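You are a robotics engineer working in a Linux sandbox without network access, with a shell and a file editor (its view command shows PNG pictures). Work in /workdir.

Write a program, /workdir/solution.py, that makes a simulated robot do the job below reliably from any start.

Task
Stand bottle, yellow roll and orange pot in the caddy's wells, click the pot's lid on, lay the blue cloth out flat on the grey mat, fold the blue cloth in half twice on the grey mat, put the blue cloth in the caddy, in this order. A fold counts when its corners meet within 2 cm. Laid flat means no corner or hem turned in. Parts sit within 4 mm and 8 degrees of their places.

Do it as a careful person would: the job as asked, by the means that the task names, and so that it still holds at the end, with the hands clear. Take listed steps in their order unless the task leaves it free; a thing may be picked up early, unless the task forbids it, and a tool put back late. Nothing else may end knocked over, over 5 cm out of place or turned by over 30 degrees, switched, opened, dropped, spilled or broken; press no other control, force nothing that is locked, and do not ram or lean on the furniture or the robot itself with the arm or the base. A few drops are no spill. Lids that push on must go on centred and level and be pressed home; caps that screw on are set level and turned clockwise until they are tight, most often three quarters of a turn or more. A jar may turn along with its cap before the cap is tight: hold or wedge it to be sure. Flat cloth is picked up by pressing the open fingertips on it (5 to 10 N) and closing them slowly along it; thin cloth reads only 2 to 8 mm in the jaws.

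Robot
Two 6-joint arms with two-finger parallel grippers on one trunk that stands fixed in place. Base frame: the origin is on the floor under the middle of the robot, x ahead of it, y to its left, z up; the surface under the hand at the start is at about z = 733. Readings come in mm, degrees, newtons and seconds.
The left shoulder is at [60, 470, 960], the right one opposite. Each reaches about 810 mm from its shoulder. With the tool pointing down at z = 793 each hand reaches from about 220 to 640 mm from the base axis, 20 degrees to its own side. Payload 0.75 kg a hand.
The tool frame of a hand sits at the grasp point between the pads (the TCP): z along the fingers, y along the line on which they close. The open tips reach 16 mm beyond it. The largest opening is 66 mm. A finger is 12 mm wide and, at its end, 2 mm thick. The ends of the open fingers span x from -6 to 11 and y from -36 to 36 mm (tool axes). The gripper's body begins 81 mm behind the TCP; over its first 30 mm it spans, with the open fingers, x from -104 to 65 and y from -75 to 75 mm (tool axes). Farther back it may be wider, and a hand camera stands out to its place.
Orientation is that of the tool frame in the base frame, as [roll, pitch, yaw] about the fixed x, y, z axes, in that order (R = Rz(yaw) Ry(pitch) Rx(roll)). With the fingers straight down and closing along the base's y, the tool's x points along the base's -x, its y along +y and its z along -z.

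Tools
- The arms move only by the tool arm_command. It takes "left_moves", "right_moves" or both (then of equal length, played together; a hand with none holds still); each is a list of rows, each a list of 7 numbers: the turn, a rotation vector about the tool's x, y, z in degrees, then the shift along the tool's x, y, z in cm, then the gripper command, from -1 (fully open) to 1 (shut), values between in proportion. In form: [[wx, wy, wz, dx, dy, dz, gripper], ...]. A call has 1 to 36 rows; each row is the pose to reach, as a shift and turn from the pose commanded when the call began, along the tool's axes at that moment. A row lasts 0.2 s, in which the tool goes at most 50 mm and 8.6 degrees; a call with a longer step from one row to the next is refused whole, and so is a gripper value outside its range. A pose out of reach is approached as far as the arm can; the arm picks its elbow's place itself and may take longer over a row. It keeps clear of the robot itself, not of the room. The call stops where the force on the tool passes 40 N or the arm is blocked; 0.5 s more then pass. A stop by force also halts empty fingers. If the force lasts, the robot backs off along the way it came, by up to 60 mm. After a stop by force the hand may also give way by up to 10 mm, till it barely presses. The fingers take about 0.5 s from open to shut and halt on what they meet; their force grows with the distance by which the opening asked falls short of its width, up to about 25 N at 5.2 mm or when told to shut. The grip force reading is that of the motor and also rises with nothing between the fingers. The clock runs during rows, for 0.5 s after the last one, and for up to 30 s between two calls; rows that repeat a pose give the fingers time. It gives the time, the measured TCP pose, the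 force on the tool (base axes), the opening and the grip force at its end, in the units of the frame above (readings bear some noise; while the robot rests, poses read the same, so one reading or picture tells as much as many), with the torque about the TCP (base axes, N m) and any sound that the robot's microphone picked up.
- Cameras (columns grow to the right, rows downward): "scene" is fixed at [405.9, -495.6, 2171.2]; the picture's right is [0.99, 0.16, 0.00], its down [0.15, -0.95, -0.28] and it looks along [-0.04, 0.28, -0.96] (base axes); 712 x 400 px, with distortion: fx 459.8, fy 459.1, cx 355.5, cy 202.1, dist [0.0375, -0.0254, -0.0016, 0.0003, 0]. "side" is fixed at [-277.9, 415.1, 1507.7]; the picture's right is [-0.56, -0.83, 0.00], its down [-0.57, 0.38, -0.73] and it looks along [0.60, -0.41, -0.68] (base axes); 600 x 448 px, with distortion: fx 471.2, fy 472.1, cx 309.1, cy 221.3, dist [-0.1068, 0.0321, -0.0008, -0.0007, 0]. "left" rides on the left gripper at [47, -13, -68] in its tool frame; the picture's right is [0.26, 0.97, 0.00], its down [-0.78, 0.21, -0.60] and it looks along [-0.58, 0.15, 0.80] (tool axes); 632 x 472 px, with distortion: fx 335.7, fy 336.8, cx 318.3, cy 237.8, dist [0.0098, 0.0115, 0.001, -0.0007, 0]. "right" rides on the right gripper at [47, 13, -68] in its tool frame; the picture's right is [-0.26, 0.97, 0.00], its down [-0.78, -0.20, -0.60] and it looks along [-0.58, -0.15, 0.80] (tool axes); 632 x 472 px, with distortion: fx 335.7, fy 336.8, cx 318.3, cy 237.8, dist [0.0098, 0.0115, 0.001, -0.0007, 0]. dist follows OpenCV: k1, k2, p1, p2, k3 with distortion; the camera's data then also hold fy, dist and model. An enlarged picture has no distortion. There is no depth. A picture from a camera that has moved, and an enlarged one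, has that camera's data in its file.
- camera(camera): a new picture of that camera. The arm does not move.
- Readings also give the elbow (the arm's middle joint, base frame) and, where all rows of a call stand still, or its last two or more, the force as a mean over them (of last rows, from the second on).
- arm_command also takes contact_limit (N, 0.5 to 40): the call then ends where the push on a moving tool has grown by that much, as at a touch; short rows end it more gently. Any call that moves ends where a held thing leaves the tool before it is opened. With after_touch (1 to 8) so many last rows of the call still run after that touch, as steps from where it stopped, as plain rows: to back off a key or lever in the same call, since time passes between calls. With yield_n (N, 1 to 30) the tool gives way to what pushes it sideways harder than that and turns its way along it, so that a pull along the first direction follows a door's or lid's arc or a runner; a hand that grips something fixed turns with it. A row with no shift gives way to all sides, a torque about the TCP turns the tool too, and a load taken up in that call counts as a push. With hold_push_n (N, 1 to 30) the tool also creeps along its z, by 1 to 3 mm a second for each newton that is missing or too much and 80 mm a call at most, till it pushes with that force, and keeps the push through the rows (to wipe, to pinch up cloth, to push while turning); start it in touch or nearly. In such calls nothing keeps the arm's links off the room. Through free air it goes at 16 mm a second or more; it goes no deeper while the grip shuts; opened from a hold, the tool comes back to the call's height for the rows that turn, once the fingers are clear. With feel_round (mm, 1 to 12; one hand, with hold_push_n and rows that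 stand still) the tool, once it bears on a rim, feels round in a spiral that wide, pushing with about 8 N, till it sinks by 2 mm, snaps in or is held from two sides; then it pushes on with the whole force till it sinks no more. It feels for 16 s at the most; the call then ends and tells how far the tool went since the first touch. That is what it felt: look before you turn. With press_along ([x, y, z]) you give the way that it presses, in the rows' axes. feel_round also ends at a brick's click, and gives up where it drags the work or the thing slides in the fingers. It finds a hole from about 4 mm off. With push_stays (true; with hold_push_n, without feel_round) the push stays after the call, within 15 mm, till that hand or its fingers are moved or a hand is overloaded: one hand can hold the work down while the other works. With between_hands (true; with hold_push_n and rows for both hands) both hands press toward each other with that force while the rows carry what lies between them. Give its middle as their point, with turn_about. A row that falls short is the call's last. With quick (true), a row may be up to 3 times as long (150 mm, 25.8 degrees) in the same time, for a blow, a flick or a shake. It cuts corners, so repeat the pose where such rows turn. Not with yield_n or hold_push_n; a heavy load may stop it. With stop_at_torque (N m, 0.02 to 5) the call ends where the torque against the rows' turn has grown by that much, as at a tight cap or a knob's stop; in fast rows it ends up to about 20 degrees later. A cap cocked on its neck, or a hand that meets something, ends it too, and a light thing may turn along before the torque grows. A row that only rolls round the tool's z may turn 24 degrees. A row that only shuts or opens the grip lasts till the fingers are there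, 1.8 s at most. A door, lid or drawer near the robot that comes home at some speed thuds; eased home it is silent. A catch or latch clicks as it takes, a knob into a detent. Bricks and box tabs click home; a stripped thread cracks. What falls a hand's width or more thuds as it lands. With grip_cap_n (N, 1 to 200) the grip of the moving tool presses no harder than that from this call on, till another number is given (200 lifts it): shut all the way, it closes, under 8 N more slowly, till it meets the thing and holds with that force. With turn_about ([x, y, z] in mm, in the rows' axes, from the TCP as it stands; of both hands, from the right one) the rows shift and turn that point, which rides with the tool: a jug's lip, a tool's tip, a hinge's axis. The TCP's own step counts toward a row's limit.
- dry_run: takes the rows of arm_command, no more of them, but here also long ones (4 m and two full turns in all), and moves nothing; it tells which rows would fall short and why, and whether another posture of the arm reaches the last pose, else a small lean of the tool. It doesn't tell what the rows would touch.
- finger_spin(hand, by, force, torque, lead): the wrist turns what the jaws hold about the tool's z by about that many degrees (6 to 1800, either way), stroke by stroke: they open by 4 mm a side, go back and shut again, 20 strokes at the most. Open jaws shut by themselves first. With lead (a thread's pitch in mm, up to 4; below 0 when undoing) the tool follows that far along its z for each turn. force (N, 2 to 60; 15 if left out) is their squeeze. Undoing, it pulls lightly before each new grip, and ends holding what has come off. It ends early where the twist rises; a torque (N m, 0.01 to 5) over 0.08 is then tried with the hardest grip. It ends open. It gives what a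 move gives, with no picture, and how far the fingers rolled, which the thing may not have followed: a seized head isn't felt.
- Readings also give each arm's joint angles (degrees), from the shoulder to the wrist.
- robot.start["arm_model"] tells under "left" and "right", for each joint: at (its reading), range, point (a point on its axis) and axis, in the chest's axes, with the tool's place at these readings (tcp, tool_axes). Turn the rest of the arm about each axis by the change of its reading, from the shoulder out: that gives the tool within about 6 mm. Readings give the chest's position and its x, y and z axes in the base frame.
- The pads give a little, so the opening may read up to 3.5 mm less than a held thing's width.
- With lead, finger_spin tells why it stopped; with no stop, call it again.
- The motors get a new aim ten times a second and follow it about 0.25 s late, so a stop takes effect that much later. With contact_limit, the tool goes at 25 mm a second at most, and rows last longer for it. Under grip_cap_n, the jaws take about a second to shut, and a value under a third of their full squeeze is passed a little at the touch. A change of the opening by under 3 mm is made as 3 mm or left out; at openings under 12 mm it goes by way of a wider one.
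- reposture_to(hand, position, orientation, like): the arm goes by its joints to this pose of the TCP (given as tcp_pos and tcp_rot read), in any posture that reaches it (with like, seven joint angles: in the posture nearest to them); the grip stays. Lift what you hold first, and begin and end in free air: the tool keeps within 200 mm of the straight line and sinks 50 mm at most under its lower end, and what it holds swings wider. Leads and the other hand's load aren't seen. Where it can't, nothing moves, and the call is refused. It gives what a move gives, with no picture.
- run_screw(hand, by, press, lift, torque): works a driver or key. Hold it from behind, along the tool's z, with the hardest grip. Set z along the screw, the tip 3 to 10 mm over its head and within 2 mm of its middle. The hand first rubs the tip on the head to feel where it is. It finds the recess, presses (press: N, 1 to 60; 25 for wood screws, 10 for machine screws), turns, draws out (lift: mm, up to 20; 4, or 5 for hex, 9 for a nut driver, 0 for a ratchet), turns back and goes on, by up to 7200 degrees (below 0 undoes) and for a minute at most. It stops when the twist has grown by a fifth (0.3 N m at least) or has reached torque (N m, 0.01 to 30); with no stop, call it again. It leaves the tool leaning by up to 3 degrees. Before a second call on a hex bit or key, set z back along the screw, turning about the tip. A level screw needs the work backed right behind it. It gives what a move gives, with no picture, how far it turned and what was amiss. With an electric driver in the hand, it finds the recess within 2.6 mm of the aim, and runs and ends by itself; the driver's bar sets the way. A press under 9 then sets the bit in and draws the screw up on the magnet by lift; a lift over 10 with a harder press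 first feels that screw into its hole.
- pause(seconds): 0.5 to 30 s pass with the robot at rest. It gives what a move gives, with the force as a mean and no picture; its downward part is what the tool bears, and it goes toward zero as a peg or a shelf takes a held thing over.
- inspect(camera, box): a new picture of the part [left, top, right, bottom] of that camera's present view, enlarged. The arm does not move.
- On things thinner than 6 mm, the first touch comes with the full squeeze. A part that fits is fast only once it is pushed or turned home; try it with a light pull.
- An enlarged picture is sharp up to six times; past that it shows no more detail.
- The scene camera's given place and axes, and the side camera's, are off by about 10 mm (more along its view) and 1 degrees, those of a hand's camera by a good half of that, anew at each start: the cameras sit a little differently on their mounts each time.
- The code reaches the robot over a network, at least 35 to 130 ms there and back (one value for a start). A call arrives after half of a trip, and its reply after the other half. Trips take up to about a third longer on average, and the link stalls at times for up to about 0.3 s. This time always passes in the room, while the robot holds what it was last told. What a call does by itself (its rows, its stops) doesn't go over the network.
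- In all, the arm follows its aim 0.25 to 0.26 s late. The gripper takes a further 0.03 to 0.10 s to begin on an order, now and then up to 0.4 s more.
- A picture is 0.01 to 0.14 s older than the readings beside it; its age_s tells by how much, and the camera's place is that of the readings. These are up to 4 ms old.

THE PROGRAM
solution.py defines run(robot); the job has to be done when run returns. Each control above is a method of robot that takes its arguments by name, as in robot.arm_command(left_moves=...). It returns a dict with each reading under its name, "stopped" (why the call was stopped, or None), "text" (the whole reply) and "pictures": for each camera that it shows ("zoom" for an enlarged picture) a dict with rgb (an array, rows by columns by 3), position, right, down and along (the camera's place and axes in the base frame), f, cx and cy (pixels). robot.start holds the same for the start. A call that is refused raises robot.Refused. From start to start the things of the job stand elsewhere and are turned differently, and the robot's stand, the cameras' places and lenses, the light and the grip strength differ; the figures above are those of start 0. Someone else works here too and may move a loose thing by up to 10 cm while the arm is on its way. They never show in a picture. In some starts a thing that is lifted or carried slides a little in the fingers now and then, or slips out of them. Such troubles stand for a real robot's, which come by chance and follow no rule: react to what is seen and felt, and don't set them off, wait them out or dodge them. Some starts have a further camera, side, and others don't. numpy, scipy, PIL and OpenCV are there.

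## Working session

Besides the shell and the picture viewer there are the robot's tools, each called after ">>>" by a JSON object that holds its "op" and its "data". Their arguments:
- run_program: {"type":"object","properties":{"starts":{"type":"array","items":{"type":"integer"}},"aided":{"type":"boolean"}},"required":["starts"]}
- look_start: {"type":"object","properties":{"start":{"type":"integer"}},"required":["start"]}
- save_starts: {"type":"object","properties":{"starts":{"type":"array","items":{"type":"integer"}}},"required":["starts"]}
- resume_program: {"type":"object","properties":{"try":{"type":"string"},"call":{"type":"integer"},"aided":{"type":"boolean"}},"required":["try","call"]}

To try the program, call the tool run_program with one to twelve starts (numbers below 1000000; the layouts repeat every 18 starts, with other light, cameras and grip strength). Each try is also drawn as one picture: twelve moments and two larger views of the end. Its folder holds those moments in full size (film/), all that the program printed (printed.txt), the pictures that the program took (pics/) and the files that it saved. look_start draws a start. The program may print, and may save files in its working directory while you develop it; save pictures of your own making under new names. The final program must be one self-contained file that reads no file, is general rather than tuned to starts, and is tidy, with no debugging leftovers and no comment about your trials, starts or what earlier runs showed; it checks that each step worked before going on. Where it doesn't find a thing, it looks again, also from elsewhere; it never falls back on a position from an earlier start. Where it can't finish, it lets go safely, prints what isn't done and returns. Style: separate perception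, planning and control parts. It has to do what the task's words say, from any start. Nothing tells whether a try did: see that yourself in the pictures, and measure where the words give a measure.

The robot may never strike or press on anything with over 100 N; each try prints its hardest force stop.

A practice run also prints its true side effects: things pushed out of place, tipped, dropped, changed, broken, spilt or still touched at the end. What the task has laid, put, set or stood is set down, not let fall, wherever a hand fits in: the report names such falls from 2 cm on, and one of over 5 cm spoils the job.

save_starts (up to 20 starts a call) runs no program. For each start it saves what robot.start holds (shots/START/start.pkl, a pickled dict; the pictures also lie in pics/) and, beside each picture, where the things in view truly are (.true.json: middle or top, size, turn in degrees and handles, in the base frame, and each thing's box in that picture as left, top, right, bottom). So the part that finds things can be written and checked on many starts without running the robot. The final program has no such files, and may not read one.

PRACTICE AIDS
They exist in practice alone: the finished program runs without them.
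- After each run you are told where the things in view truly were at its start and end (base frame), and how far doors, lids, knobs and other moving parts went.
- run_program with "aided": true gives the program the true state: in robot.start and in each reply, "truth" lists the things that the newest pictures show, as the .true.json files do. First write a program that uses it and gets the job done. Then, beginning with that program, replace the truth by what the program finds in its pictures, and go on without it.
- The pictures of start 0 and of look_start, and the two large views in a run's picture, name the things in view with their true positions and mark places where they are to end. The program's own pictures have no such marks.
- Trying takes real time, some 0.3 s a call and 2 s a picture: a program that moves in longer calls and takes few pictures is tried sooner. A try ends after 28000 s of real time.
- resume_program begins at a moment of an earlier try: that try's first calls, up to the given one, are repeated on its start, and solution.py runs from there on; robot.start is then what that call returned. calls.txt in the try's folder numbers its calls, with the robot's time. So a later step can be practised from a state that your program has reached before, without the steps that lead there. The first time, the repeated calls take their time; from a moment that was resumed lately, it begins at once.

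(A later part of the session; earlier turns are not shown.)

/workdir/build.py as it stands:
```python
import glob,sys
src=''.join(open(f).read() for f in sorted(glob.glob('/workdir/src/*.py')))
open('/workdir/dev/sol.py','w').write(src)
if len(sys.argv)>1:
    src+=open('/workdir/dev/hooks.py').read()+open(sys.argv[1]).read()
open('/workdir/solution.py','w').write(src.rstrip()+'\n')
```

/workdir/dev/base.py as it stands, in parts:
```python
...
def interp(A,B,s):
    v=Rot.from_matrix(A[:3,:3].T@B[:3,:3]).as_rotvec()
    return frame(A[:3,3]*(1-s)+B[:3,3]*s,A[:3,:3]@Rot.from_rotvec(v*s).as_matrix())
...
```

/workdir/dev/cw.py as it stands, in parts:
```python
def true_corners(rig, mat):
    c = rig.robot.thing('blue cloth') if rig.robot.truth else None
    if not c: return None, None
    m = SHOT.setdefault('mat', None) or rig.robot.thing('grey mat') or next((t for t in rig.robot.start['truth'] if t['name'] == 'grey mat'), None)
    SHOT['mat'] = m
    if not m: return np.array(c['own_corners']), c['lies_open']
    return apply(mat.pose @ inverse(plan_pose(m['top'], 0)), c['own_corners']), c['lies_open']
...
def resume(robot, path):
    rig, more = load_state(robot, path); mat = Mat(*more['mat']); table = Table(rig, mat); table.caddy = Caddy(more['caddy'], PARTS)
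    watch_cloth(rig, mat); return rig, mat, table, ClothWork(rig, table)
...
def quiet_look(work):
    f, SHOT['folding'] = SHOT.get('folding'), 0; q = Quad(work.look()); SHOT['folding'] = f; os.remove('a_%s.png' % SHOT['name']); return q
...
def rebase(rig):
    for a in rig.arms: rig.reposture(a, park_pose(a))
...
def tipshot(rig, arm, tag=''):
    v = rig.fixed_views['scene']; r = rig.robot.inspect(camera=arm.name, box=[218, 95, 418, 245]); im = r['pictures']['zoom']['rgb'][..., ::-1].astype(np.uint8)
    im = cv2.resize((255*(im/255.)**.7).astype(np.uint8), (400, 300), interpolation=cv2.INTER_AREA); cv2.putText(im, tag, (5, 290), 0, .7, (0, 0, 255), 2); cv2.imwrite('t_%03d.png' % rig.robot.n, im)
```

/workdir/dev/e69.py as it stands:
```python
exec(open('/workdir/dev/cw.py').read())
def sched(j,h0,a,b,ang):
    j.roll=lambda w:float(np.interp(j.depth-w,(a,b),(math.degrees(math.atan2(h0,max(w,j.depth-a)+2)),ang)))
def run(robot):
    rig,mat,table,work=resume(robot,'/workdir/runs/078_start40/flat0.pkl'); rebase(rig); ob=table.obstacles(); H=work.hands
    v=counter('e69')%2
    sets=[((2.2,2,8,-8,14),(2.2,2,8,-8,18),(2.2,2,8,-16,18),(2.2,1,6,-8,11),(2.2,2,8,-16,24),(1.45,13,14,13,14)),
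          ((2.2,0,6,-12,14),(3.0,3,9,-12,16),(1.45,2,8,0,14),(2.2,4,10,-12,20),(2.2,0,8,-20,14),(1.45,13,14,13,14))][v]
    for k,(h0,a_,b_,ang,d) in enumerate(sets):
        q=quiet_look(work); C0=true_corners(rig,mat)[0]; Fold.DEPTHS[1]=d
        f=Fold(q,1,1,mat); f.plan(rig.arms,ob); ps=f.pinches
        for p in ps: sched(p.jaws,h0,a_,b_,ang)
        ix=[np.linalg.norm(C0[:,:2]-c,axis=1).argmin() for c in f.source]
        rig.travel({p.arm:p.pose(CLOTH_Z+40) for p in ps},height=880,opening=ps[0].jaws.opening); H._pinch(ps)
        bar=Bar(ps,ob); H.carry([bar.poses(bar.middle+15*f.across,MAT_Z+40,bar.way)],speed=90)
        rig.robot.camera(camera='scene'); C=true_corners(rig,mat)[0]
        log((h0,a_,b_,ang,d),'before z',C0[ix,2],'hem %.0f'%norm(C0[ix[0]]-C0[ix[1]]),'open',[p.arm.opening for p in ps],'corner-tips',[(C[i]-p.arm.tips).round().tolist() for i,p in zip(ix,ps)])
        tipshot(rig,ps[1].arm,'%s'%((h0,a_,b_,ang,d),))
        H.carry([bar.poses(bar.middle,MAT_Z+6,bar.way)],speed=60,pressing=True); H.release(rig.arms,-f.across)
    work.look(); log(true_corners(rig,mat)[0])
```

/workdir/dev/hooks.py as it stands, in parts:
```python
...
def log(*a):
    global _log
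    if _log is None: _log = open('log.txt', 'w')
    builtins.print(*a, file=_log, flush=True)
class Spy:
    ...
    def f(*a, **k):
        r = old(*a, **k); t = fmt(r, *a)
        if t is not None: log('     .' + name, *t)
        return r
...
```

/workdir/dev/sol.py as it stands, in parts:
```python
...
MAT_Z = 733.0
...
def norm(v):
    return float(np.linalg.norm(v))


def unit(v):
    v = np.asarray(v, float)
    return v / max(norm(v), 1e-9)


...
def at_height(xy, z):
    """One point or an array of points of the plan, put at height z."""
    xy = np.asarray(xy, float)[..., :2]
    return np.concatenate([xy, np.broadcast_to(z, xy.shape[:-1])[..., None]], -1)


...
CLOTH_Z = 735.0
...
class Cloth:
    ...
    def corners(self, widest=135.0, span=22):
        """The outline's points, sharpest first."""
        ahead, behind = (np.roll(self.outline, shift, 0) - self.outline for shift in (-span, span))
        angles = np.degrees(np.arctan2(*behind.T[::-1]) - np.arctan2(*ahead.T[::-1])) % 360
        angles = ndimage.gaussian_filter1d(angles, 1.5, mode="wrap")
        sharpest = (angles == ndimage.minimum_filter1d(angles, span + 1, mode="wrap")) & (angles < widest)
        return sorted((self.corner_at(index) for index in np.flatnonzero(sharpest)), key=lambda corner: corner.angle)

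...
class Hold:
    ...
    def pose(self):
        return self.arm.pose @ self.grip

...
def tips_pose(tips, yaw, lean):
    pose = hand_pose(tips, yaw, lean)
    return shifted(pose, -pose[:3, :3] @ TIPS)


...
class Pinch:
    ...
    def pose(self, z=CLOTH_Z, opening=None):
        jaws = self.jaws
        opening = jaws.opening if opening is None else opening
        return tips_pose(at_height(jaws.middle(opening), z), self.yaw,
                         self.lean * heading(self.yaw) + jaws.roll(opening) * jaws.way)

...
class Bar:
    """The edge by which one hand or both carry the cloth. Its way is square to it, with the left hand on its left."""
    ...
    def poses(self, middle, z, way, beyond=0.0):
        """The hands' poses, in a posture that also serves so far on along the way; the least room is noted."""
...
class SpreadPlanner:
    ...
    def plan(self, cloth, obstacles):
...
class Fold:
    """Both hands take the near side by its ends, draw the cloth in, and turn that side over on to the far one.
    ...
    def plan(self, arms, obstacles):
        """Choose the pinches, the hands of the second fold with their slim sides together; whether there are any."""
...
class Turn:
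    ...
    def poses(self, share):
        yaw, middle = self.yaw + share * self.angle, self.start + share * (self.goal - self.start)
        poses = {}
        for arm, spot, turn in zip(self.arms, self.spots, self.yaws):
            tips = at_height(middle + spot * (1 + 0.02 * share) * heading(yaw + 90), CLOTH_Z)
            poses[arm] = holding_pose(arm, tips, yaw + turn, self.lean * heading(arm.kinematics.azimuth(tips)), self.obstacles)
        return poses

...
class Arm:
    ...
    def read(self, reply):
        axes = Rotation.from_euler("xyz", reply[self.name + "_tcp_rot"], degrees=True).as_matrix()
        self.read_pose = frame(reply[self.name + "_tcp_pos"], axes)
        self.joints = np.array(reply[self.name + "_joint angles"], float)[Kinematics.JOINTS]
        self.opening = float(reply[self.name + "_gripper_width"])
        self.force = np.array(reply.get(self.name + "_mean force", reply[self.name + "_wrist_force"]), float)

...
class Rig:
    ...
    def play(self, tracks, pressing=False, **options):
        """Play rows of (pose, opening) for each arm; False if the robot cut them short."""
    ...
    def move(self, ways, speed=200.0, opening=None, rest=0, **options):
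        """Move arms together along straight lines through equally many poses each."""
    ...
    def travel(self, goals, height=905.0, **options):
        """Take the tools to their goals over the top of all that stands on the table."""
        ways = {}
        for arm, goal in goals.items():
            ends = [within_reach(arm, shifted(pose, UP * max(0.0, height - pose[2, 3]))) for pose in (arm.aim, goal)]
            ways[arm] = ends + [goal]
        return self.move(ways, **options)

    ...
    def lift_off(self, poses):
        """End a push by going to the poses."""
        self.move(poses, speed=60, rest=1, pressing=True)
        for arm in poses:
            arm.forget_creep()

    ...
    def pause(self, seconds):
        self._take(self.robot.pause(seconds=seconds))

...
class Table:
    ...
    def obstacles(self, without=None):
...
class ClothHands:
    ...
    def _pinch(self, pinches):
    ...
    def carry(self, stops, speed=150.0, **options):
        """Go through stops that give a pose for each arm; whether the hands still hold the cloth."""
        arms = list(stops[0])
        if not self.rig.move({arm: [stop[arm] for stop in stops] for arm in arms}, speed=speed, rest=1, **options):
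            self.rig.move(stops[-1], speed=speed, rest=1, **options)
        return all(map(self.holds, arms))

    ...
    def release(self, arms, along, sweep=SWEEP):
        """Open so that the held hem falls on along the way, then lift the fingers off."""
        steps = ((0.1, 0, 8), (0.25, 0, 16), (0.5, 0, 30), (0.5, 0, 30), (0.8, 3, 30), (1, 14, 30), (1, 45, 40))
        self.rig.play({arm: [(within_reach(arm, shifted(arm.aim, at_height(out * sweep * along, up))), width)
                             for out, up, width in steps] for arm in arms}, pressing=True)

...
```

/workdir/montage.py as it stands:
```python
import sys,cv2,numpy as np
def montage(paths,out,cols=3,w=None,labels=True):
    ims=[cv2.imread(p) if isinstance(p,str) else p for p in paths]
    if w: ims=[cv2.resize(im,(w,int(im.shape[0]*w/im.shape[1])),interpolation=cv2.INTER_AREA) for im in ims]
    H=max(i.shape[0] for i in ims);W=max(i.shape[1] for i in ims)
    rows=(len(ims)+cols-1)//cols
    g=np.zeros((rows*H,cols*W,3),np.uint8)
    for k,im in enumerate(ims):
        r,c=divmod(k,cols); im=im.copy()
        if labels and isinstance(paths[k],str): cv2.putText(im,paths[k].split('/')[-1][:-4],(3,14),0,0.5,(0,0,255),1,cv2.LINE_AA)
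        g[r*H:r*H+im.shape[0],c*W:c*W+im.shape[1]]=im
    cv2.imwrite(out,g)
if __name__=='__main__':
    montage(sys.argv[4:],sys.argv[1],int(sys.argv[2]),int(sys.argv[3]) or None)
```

>>> {"op": "resume_program", "data": {"try": "078_start40", "call": 487, "aided": true}}

```text
start 40: the program ran to its end; ended at 707 s after 116 calls; force stops 0; side effects: none; picture: runs/091_start40/film.png
truly, at the start (base frame, mm): caddy middle [445.0, -421.0, 745.0], turned 124.0 degrees; small cleaner bottle middle [378.0, 152.0, 782.0], turned -74.0 degrees; bag roll middle [413.0, 332.0, 772.0], turned -99.0 degrees; shard pot middle [305.0, 357.0, 760.0], turned 19.0 degrees; shard pot lid middle [272.0, 181.0, 743.0], turned -93.0 degrees; blue cloth middle [563.0, 232.0, 749.0], its own corners [[578.0, 329.0, 731.0], [577.0, 238.0, 731.0], [502.0, 91.0, 734.0], [646.0, 225.0, 732.0]], 27% lying open; grey mat top [425.0, -71.0, 733.0], turned -90.0 degrees; caddy top [474.0, -402.0, 734.0], turned 124.0 degrees
truly, at the end (base frame, mm): caddy middle [445.0, -421.0, 745.0], turned 124.0 degrees; small cleaner bottle middle [403.0, -535.0, 786.0], turned -1.0 degrees; bag roll middle [320.0, -411.0, 776.0], turned -117.0 degrees; shard pot middle [360.0, -471.0, 764.0], turned -17.0 degrees; shard pot lid middle [360.0, -471.0, 801.0], turned -71.0 degrees; blue cloth middle [406.0, -102.0, 734.0], its own corners [[527.0, -271.0, 734.0], [573.0, 19.0, 740.0], [287.0, 65.0, 740.0], [238.0, -222.0, 735.0]], 99% lying open; grey mat top [425.0, -71.0, 733.0], turned -90.0 degrees; caddy top [474.0, -401.0, 734.0], turned 124.0 degrees
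```

>>> {"op": "resume_program", "data": {"try": "078_start40", "call": 487, "aided": true}}

```text
start 40: the program ran to its end; ended at 713 s after 122 calls; force stops 0; side effects: none; picture: runs/092_start40/film.png
truly, at the start (base frame, mm): caddy middle [445.0, -421.0, 745.0], turned 124.0 degrees; small cleaner bottle middle [378.0, 152.0, 782.0], turned -74.0 degrees; bag roll middle [413.0, 332.0, 772.0], turned -99.0 degrees; shard pot middle [305.0, 357.0, 760.0], turned 19.0 degrees; shard pot lid middle [272.0, 181.0, 743.0], turned -93.0 degrees; blue cloth middle [563.0, 232.0, 749.0], its own corners [[578.0, 329.0, 731.0], [577.0, 238.0, 731.0], [502.0, 91.0, 734.0], [646.0, 225.0, 732.0]], 27% lying open; grey mat top [425.0, -71.0, 733.0], turned -90.0 degrees; caddy top [474.0, -402.0, 734.0], turned 124.0 degrees
truly, at the end (base frame, mm): caddy middle [445.0, -421.0, 745.0], turned 124.0 degrees; small cleaner bottle middle [403.0, -535.0, 786.0], turned -1.0 degrees; bag roll middle [320.0, -411.0, 776.0], turned -117.0 degrees; shard pot middle [360.0, -471.0, 764.0], turned -17.0 degrees; shard pot lid middle [360.0, -471.0, 801.0], turned -71.0 degrees; blue cloth middle [391.0, -101.0, 734.0], its own corners [[512.0, -268.0, 734.0], [557.0, 24.0, 735.0], [268.0, 63.0, 736.0], [230.0, -226.0, 735.0]], 98% lying open; grey mat top [425.0, -71.0, 733.0], turned -90.0 degrees; caddy top [474.0, -401.0, 734.0], turned 124.0 degrees
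```

```bash
cd /workdir; D=$(ls -d runs/*/ | tail -2); for d in $D; do grep -v -E 'LOOK|_pinch' $d/log.txt | cut -c1-200; done; python3 montage.py pics/m.png 6 240 $(for d in $D; do ls $d/t_*.png; done)
```

```text
     .carry LOST 1.5 0.0
(2.2, 2, 8, -8, 14) before z [738. 734.] hem 297 open [1.5, 0.0] corner-tips [[1.0, 20.0, -1.0], [0.0, -11.0, 8.0]]
     .carry LOST 1.5 0.0
(2.2, 2, 8, -8, 18) before z [741. 742.] hem 292 open [1.5, 1.5] corner-tips [[3.0, 17.0, 10.0], [-1.0, -15.0, 13.0]]
(2.2, 2, 8, -16, 18) before z [741. 742.] hem 293 open [1.5, 1.5] corner-tips [[4.0, 22.0, 8.0], [-0.0, -13.0, 13.0]]
   [text] 558 ['stopped in row 8 (right hand): the held thing left the tool; the commanded pose is now the measured one']
     .carry LOST 1.5 0.4
(2.2, 1, 6, -8, 11) before z [746. 742.] hem 291 open [1.5, 0.4] corner-tips [[3.0, 19.0, 12.0], [-2.0, -10.0, 7.0]]
     .carry LOST 1.5 0.4
(2.2, 2, 8, -16, 24) before z [742. 750.] hem 288 open [1.9, 1.9] corner-tips [[7.0, 21.0, 12.0], [0.0, 2.0, 17.0]]
(1.45, 13, 14, 13, 14) before z [740. 741.] hem 286 open [1.5, 1.9] corner-tips [[2.0, 13.0, 13.0], [-1.0, -9.0, 20.0]]
[[ 535.1 -266.3  734. ]
 [ 579.3   23.9  740. ]
 [ 293.    68.1  740. ]
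 [ 245.8 -219.2  735. ]]
(2.2, 0, 6, -12, 14) before z [738. 734.] hem 297 open [1.5, 1.1] corner-tips [[1.0, 20.0, 2.0], [-0.0, -8.0, 9.0]]
(3.0, 3, 9, -12, 16) before z [738. 750.] hem 290 open [1.9, 1.5] corner-tips [[-2.0, 20.0, -5.0], [-1.0, -11.0, 12.0]]
(1.45, 2, 8, 0, 14) before z [747. 737.] hem 287 open [1.5, 1.5] corner-tips [[3.0, 17.0, 14.0], [-2.0, -19.0, 12.0]]
(2.2, 4, 10, -12, 20) before z [745. 741.] hem 293 open [1.5, 1.5] corner-tips [[2.0, 19.0, 6.0], [-2.0, -16.0, 14.0]]
     .carry LOST 1.5 0.8
(2.2, 0, 8, -20, 14) before z [734. 734.] hem 292 open [1.5, 0.8] corner-tips [[2.0, 16.0, 2.0], [-0.0, -10.0, 9.0]]
     .carry LOST 1.5 0.8
(1.45, 13, 14, 13, 14) before z [738. 755.] hem 284 open [1.5, 1.9] corner-tips [[2.0, 16.0, 13.0], [-0.0, -2.0, 21.0]]
[[ 520.1 -263.4  734. ]
 [ 563.3   28.8  735. ]
 [ 274.    66.   736. ]
 [ 237.9 -223.2  735. ]]
```

View /workdir/pics/m.png

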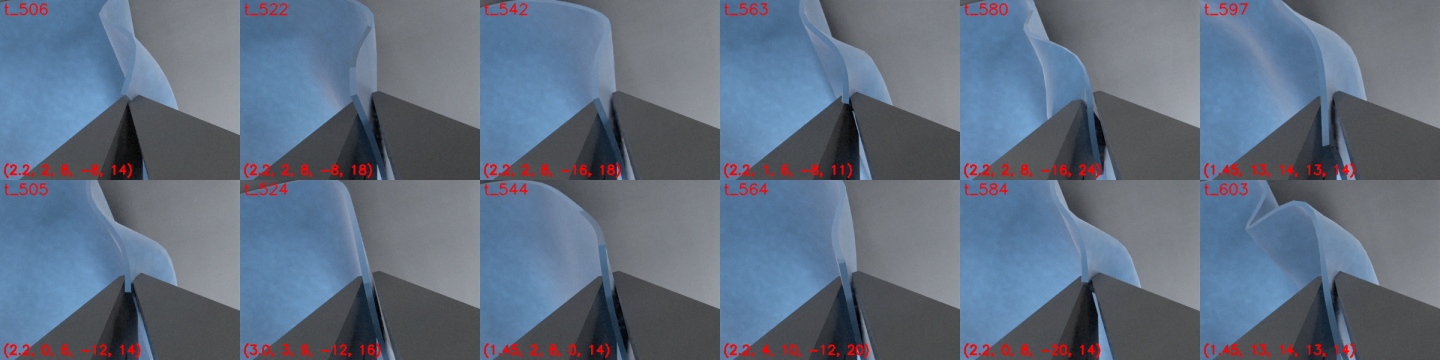

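```bash
cd /workdir; python3 - <<'E'
s=open('dev/e69.py').read()
s=s.replace("""def sched(j,h0,a,b,ang):
    j.roll=lambda w:float(np.interp(j.depth-w,(a,b),(math.degrees(math.atan2(h0,max(w,j.depth-a)+2)),ang)))""","""def sched(j,h0,dip,fin):
    j.roll=lambda w:float(np.interp(j.depth-w,(2,7,j.depth-7,j.depth),(math.degrees(math.atan2(h0,max(w,j.depth-2)+2)),dip,dip,fin)))""")
a=s.index("    sets=["); b=s.index("    for k,")
s=s[:a]+"""    sets=[((2.2,-5,15,17,10),(2.2,-5,25,17,10),(2.2,-5,15,22,10),(2.2,0,15,17,6),(2.2,-5,25,22,17),(2.2,-5,15,17,17)),
          ((2.2,-5,25,22,10),(2.2,0,20,15,10),(2.2,-5,15,17,25),(2.2,-5,20,26,12),(2.2,-5,15,17,6),(2.2,-5,15,17,12))][v]
"""+s[b:]
s=s.replace("(h0,a_,b_,ang,d)","(h0,dip,fin,d,ins)").replace("sched(p.jaws,h0,a_,b_,ang)","sched(p.jaws,h0,dip,fin)").replace("Fold.DEPTHS[1]=d","Fold.DEPTHS[1]=d; globals()['CORNER_INSET']=ins")
s=s.replace("'before z',C0[ix,2],'hem %.0f'%norm(C0[ix[0]]-C0[ix[1]]),","").replace("H.release(rig.arms,-f.across)","H.release(rig.arms,-f.across)\n        rig.robot.camera(camera='scene'); C=true_corners(rig,mat)[0]; log('      after z',C[ix,2],'hem %.0f'%norm(C[ix[0]]-C[ix[1]]))")
open('dev/e70.py','w').write(s.replace('e69','e70'))
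E
python3 build.py dev/e70.py; rm -f dev/e70.count
```

```text
(no output)
```

>>> {"op": "resume_program", "data": {"try": "078_start40", "call": 487, "aided": true}}

```text
start 40: the program ran to its end; ended at 719 s after 128 calls; force stops 0; side effects: none; picture: runs/093_start40/film.png
truly, at the start (base frame, mm): caddy middle [445.0, -421.0, 745.0], turned 124.0 degrees; small cleaner bottle middle [378.0, 152.0, 782.0], turned -74.0 degrees; bag roll middle [413.0, 332.0, 772.0], turned -99.0 degrees; shard pot middle [305.0, 357.0, 760.0], turned 19.0 degrees; shard pot lid middle [272.0, 181.0, 743.0], turned -93.0 degrees; blue cloth middle [563.0, 232.0, 749.0], its own corners [[578.0, 329.0, 731.0], [577.0, 238.0, 731.0], [502.0, 91.0, 734.0], [646.0, 225.0, 732.0]], 27% lying open; grey mat top [425.0, -71.0, 733.0], turned -90.0 degrees; caddy top [474.0, -402.0, 734.0], turned 124.0 degrees
truly, at the end (base frame, mm): caddy middle [445.0, -421.0, 745.0], turned 124.0 degrees; small cleaner bottle middle [403.0, -535.0, 786.0], turned -1.0 degrees; bag roll middle [320.0, -411.0, 776.0], turned -117.0 degrees; shard pot middle [360.0, -471.0, 764.0], turned -17.0 degrees; shard pot lid middle [360.0, -471.0, 801.0], turned -71.0 degrees; blue cloth middle [403.0, -91.0, 734.0], its own corners [[541.0, -252.0, 734.0], [559.0, 44.0, 740.0], [267.0, 66.0, 736.0], [257.0, -215.0, 734.0]], 100% lying open; grey mat top [425.0, -71.0, 733.0], turned -90.0 degrees; caddy top [474.0, -401.0, 734.0], turned 124.0 degrees
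```

>>> {"op": "resume_program", "data": {"try": "078_start40", "call": 487, "aided": true}}

```text
start 40: the program ran to its end; ended at 713 s after 125 calls; force stops 0; side effects: none; picture: runs/094_start40/film.png
truly, at the start (base frame, mm): caddy middle [445.0, -421.0, 745.0], turned 124.0 degrees; small cleaner bottle middle [378.0, 152.0, 782.0], turned -74.0 degrees; bag roll middle [413.0, 332.0, 772.0], turned -99.0 degrees; shard pot middle [305.0, 357.0, 760.0], turned 19.0 degrees; shard pot lid middle [272.0, 181.0, 743.0], turned -93.0 degrees; blue cloth middle [563.0, 232.0, 749.0], its own corners [[578.0, 329.0, 731.0], [577.0, 238.0, 731.0], [502.0, 91.0, 734.0], [646.0, 225.0, 732.0]], 27% lying open; grey mat top [425.0, -71.0, 733.0], turned -90.0 degrees; caddy top [474.0, -402.0, 734.0], turned 124.0 degrees
truly, at the end (base frame, mm): caddy middle [445.0, -421.0, 745.0], turned 124.0 degrees; small cleaner bottle middle [403.0, -535.0, 786.0], turned -1.0 degrees; bag roll middle [320.0, -411.0, 776.0], turned -117.0 degrees; shard pot middle [360.0, -471.0, 764.0], turned -17.0 degrees; shard pot lid middle [360.0, -471.0, 801.0], turned -71.0 degrees; blue cloth middle [427.0, -82.0, 734.0], its own corners [[557.0, -248.0, 734.0], [587.0, 47.0, 736.0], [310.0, 80.0, 748.0], [265.0, -208.0, 734.0]], 99% lying open; grey mat top [425.0, -71.0, 733.0], turned -90.0 degrees; caddy top [474.0, -401.0, 734.0], turned 124.0 degrees
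```

```bash
cd /workdir; D=$(ls -d runs/*/ | tail -2); for d in $D; do grep -v -E 'LOOK|_pinch|^ ?\[' $d/log.txt | cut -c1-200; done; python3 montage.py pics/m.png 6 240 $(for d in $D; do ls $d/t_*.png; done)
```

```text
     .carry LOST 1.1 0.8
(2.2, -5, 15, 17, 10) open [1.1, 0.8] corner-tips [[-2.0, 11.0, -4.0], [-1.0, -10.0, 1.0]]
     .carry LOST 1.1 0.8
      after z [747. 750.] hem 290
(2.2, -5, 25, 17, 10) open [1.9, 1.5] corner-tips [[1.0, 13.0, 14.0], [-0.0, -7.0, 13.0]]
      after z [744. 734.] hem 292
(2.2, -5, 15, 22, 10) open [1.5, 1.5] corner-tips [[2.0, 12.0, 13.0], [-1.0, -7.0, 12.0]]
      after z [743. 734.] hem 289
(2.2, 0, 15, 17, 6) open [1.1, 1.9] corner-tips [[1.0, 5.0, 14.0], [0.0, -5.0, 13.0]]
      after z [742. 736.] hem 294
   [text] 584 ['stopped in row 10 (right hand): the held thing left the tool; the commanded pose is now the measured one']
(2.2, -5, 25, 22, 17) open [1.5, 1.5] corner-tips [[2.0, 17.0, 3.0], [-1.0, -8.0, -2.0]]
      after z [747. 734.] hem 279
(2.2, -5, 15, 17, 17) open [1.5, 1.5] corner-tips [[2.0, 15.0, 11.0], [-0.0, -8.0, -0.0]]
      after z [736. 734.] hem 281
     .carry LOST 1.9 0.0
(2.2, -5, 25, 22, 10) open [1.9, 0.0] corner-tips [[2.0, 6.0, 13.0], [-44.0, 6.0, -41.0]]
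     .carry LOST 1.9 0.0
      after z [744. 734.] hem 290
   [text] 522 ['stopped in row 4 (right hand): the held thing left the tool; the commanded pose is now the measured one']
     .carry LOST 1.5 0.0
(2.2, 0, 20, 15, 10) open [1.5, 0.0] corner-tips [[2.0, 12.0, 13.0], [-33.0, 6.0, -37.0]]
     .carry LOST 1.5 0.0
      after z [746. 734.] hem 287
   [text] 540 ['stopped in row 10 (left hand): the held thing left the tool; the commanded pose is now the measured one']
(2.2, -5, 15, 17, 25) open [1.9, 1.9] corner-tips [[12.0, 29.0, 8.0], [-1.0, -11.0, 13.0]]
      after z [749. 738.] hem 286
(2.2, -5, 20, 26, 12) open [2.3, 1.5] corner-tips [[1.0, -5.0, 21.0], [-0.0, -7.0, 13.0]]
      after z [754. 738.] hem 269
     .carry LOST 0.8 1.1
(2.2, -5, 15, 17, 6) open [0.8, 1.1] corner-tips [[6.0, -30.0, 19.0], [0.0, -3.0, 11.0]]
     .carry LOST 0.8 1.1
      after z [757. 748.] hem 275
   [text] 600 ['stopped in row 10 (left hand): the held thing left the tool; the commanded pose is now the measured one']
(2.2, -5, 15, 17, 12) open [1.5, 1.5] corner-tips [[6.0, 15.0, 28.0], [-1.0, -9.0, 13.0]]
      after z [748. 734.] hem 292
```

View /workdir/pics/m.png

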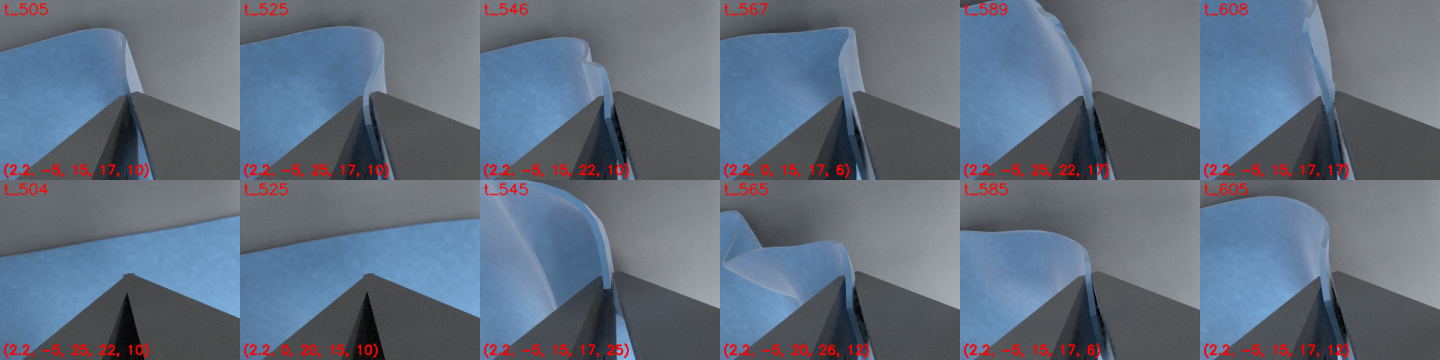

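```bash
cd /workdir; cat > dev/e71.py <<'E'
exec(open('/workdir/dev/cw.py').read())
def sched(j,h0,dip,fin):
    j.roll=lambda w:float(np.interp(j.depth-w,(2,7,j.depth-7,j.depth),(math.degrees(math.atan2(h0,max(w,j.depth-2)+2)),dip,dip,fin)))
def run(robot):
    rig,mat,table,work=resume(robot,'/workdir/runs/078_start40/flat0.pkl'); rebase(rig); ob=table.obstacles(); H=work.hands
    Fold.DEPTHS[1]=17; globals()['CORNER_INSET']=15
    def T(tag):
        rig.robot.camera(camera='scene'); C=true_corners(rig,mat)[0]; log('   ',tag,C[ix].round().tolist()); return C[ix]
    for k in range(3):
        q=quiet_look(work); C0=true_corners(rig,mat)[0]
        f=Fold(q,1,1,mat); f.plan(rig.arms,ob); ps=f.pinches
        for p in ps: sched(p.jaws,2.2,-6,5)
        ix=[np.linalg.norm(C0[:,:2]-c,axis=1).argmin() for c in f.source]
        rig.travel({p.arm:p.pose(CLOTH_Z+40) for p in ps},height=880,opening=ps[0].jaws.opening); H._pinch(ps)
        bar=Bar(ps,ob); H.carry([bar.poses(bar.middle+15*f.across,MAT_Z+40,bar.way)],speed=90)
        H.carry([bar.poses(bar.middle,MAT_Z+6,bar.way)],speed=60,pressing=True); H.release(rig.arms,-f.across)
        C=T('released'); tipshot(rig,rig.left,'rel')
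        rig.pause(20); T('waited')
        inw=[unit(q.corners.mean(0)-c) for c in f.source]
        P=lambda d,z:{a:tips_pose(at_height(c[:2]+d*i,z),p.yaw,np.zeros(2)) for a,c,i,p in zip(rig.arms,C,inw,ps)}
        rig.move(P(18,770),opening=0); rig.move(P(18,742),speed=50); rig.move(P(-2,738),speed=30,pressing=True)
        if k: rig.play({a:[(a.aim,0)]*10 for a in rig.arms},hold_push_n=4.)
        T('pressed')
        if k==2: rig.pause(10)
        rig.lift_off(P(-2,790)); T('patted'); tipshot(rig,rig.left,'pat')
E
python3 build.py dev/e71.py
```

```text
(no output)
```

>>> {"op": "resume_program", "data": {"try": "078_start40", "call": 487, "aided": true}}

```text
start 40: the program ran to its end; ended at 730 s after 90 calls; force stops 0; side effects: none; picture: runs/095_start40/film.png
truly, at the start (base frame, mm): caddy middle [445.0, -421.0, 745.0], turned 124.0 degrees; small cleaner bottle middle [378.0, 152.0, 782.0], turned -74.0 degrees; bag roll middle [413.0, 332.0, 772.0], turned -99.0 degrees; shard pot middle [305.0, 357.0, 760.0], turned 19.0 degrees; shard pot lid middle [272.0, 181.0, 743.0], turned -93.0 degrees; blue cloth middle [563.0, 232.0, 749.0], its own corners [[578.0, 329.0, 731.0], [577.0, 238.0, 731.0], [502.0, 91.0, 734.0], [646.0, 225.0, 732.0]], 27% lying open; grey mat top [425.0, -71.0, 733.0], turned -90.0 degrees; caddy top [474.0, -402.0, 734.0], turned 124.0 degrees
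truly, at the end (base frame, mm): caddy middle [445.0, -421.0, 745.0], turned 124.0 degrees; small cleaner bottle middle [403.0, -535.0, 786.0], turned -1.0 degrees; bag roll middle [320.0, -411.0, 776.0], turned -117.0 degrees; shard pot middle [360.0, -471.0, 764.0], turned -17.0 degrees; shard pot lid middle [360.0, -471.0, 801.0], turned -71.0 degrees; blue cloth middle [431.0, -89.0, 734.0], its own corners [[582.0, -236.0, 734.0], [573.0, 59.0, 740.0], [289.0, 59.0, 737.0], [287.0, -230.0, 734.0]], 98% lying open; grey mat top [425.0, -71.0, 733.0], turned -90.0 degrees; caddy top [474.0, -401.0, 734.0], turned 124.0 degrees; blue tablet carton middle [218.0, -655.0, 738.0], turned 3.0 degrees
```

```bash
cd /workdir; D=$(ls -d runs/*/ | tail -1); for d in $D; do grep -v -E 'LOOK|^ ?\[' $d/log.txt | cut -c1-200; done; python3 montage.py pics/m.png 6 240 $(for d in $D; do ls $d/t_*.png; done)
```

```text
     ._pinch l1 y-89 l0 -> 1.9 [-2.  1. 13.] r1 y90 l0 -> 1.5 [-4.  3. 21.]
    released [[301.0, 68.0, 741.0], [302.0, -222.0, 747.0]]
    waited [[301.0, 68.0, 741.0], [302.0, -222.0, 747.0]]
    pressed [[299.0, 68.0, 736.0], [298.0, -224.0, 736.0]]
    patted [[300.0, 68.0, 740.0], [298.0, -224.0, 736.0]]
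     ._pinch l1 y-89 l0 -> 1.5 [-1. -3. 14.] r1 y90 l4 -> 1.5 [-3.  1. 20.]
    released [[296.0, 65.0, 739.0], [299.0, -226.0, 738.0]]
    waited [[296.0, 65.0, 739.0], [299.0, -226.0, 738.0]]
    pressed [[295.0, 63.0, 733.0], [298.0, -226.0, 733.0]]
    patted [[294.0, 66.0, 738.0], [297.0, -227.0, 737.0]]
     ._pinch l1 y-89 l0 -> 1.5 [-4.  1. 14.] r1 y90 l4 -> 1.9 [-1.  2. 20.]
    released [[296.0, 63.0, 737.0], [295.0, -228.0, 739.0]]
    waited [[296.0, 63.0, 737.0], [295.0, -228.0, 739.0]]
    pressed [[298.0, 58.0, 733.0], [297.0, -225.0, 734.0]]
    patted [[295.0, 62.0, 737.0], [295.0, -227.0, 734.0]]
```

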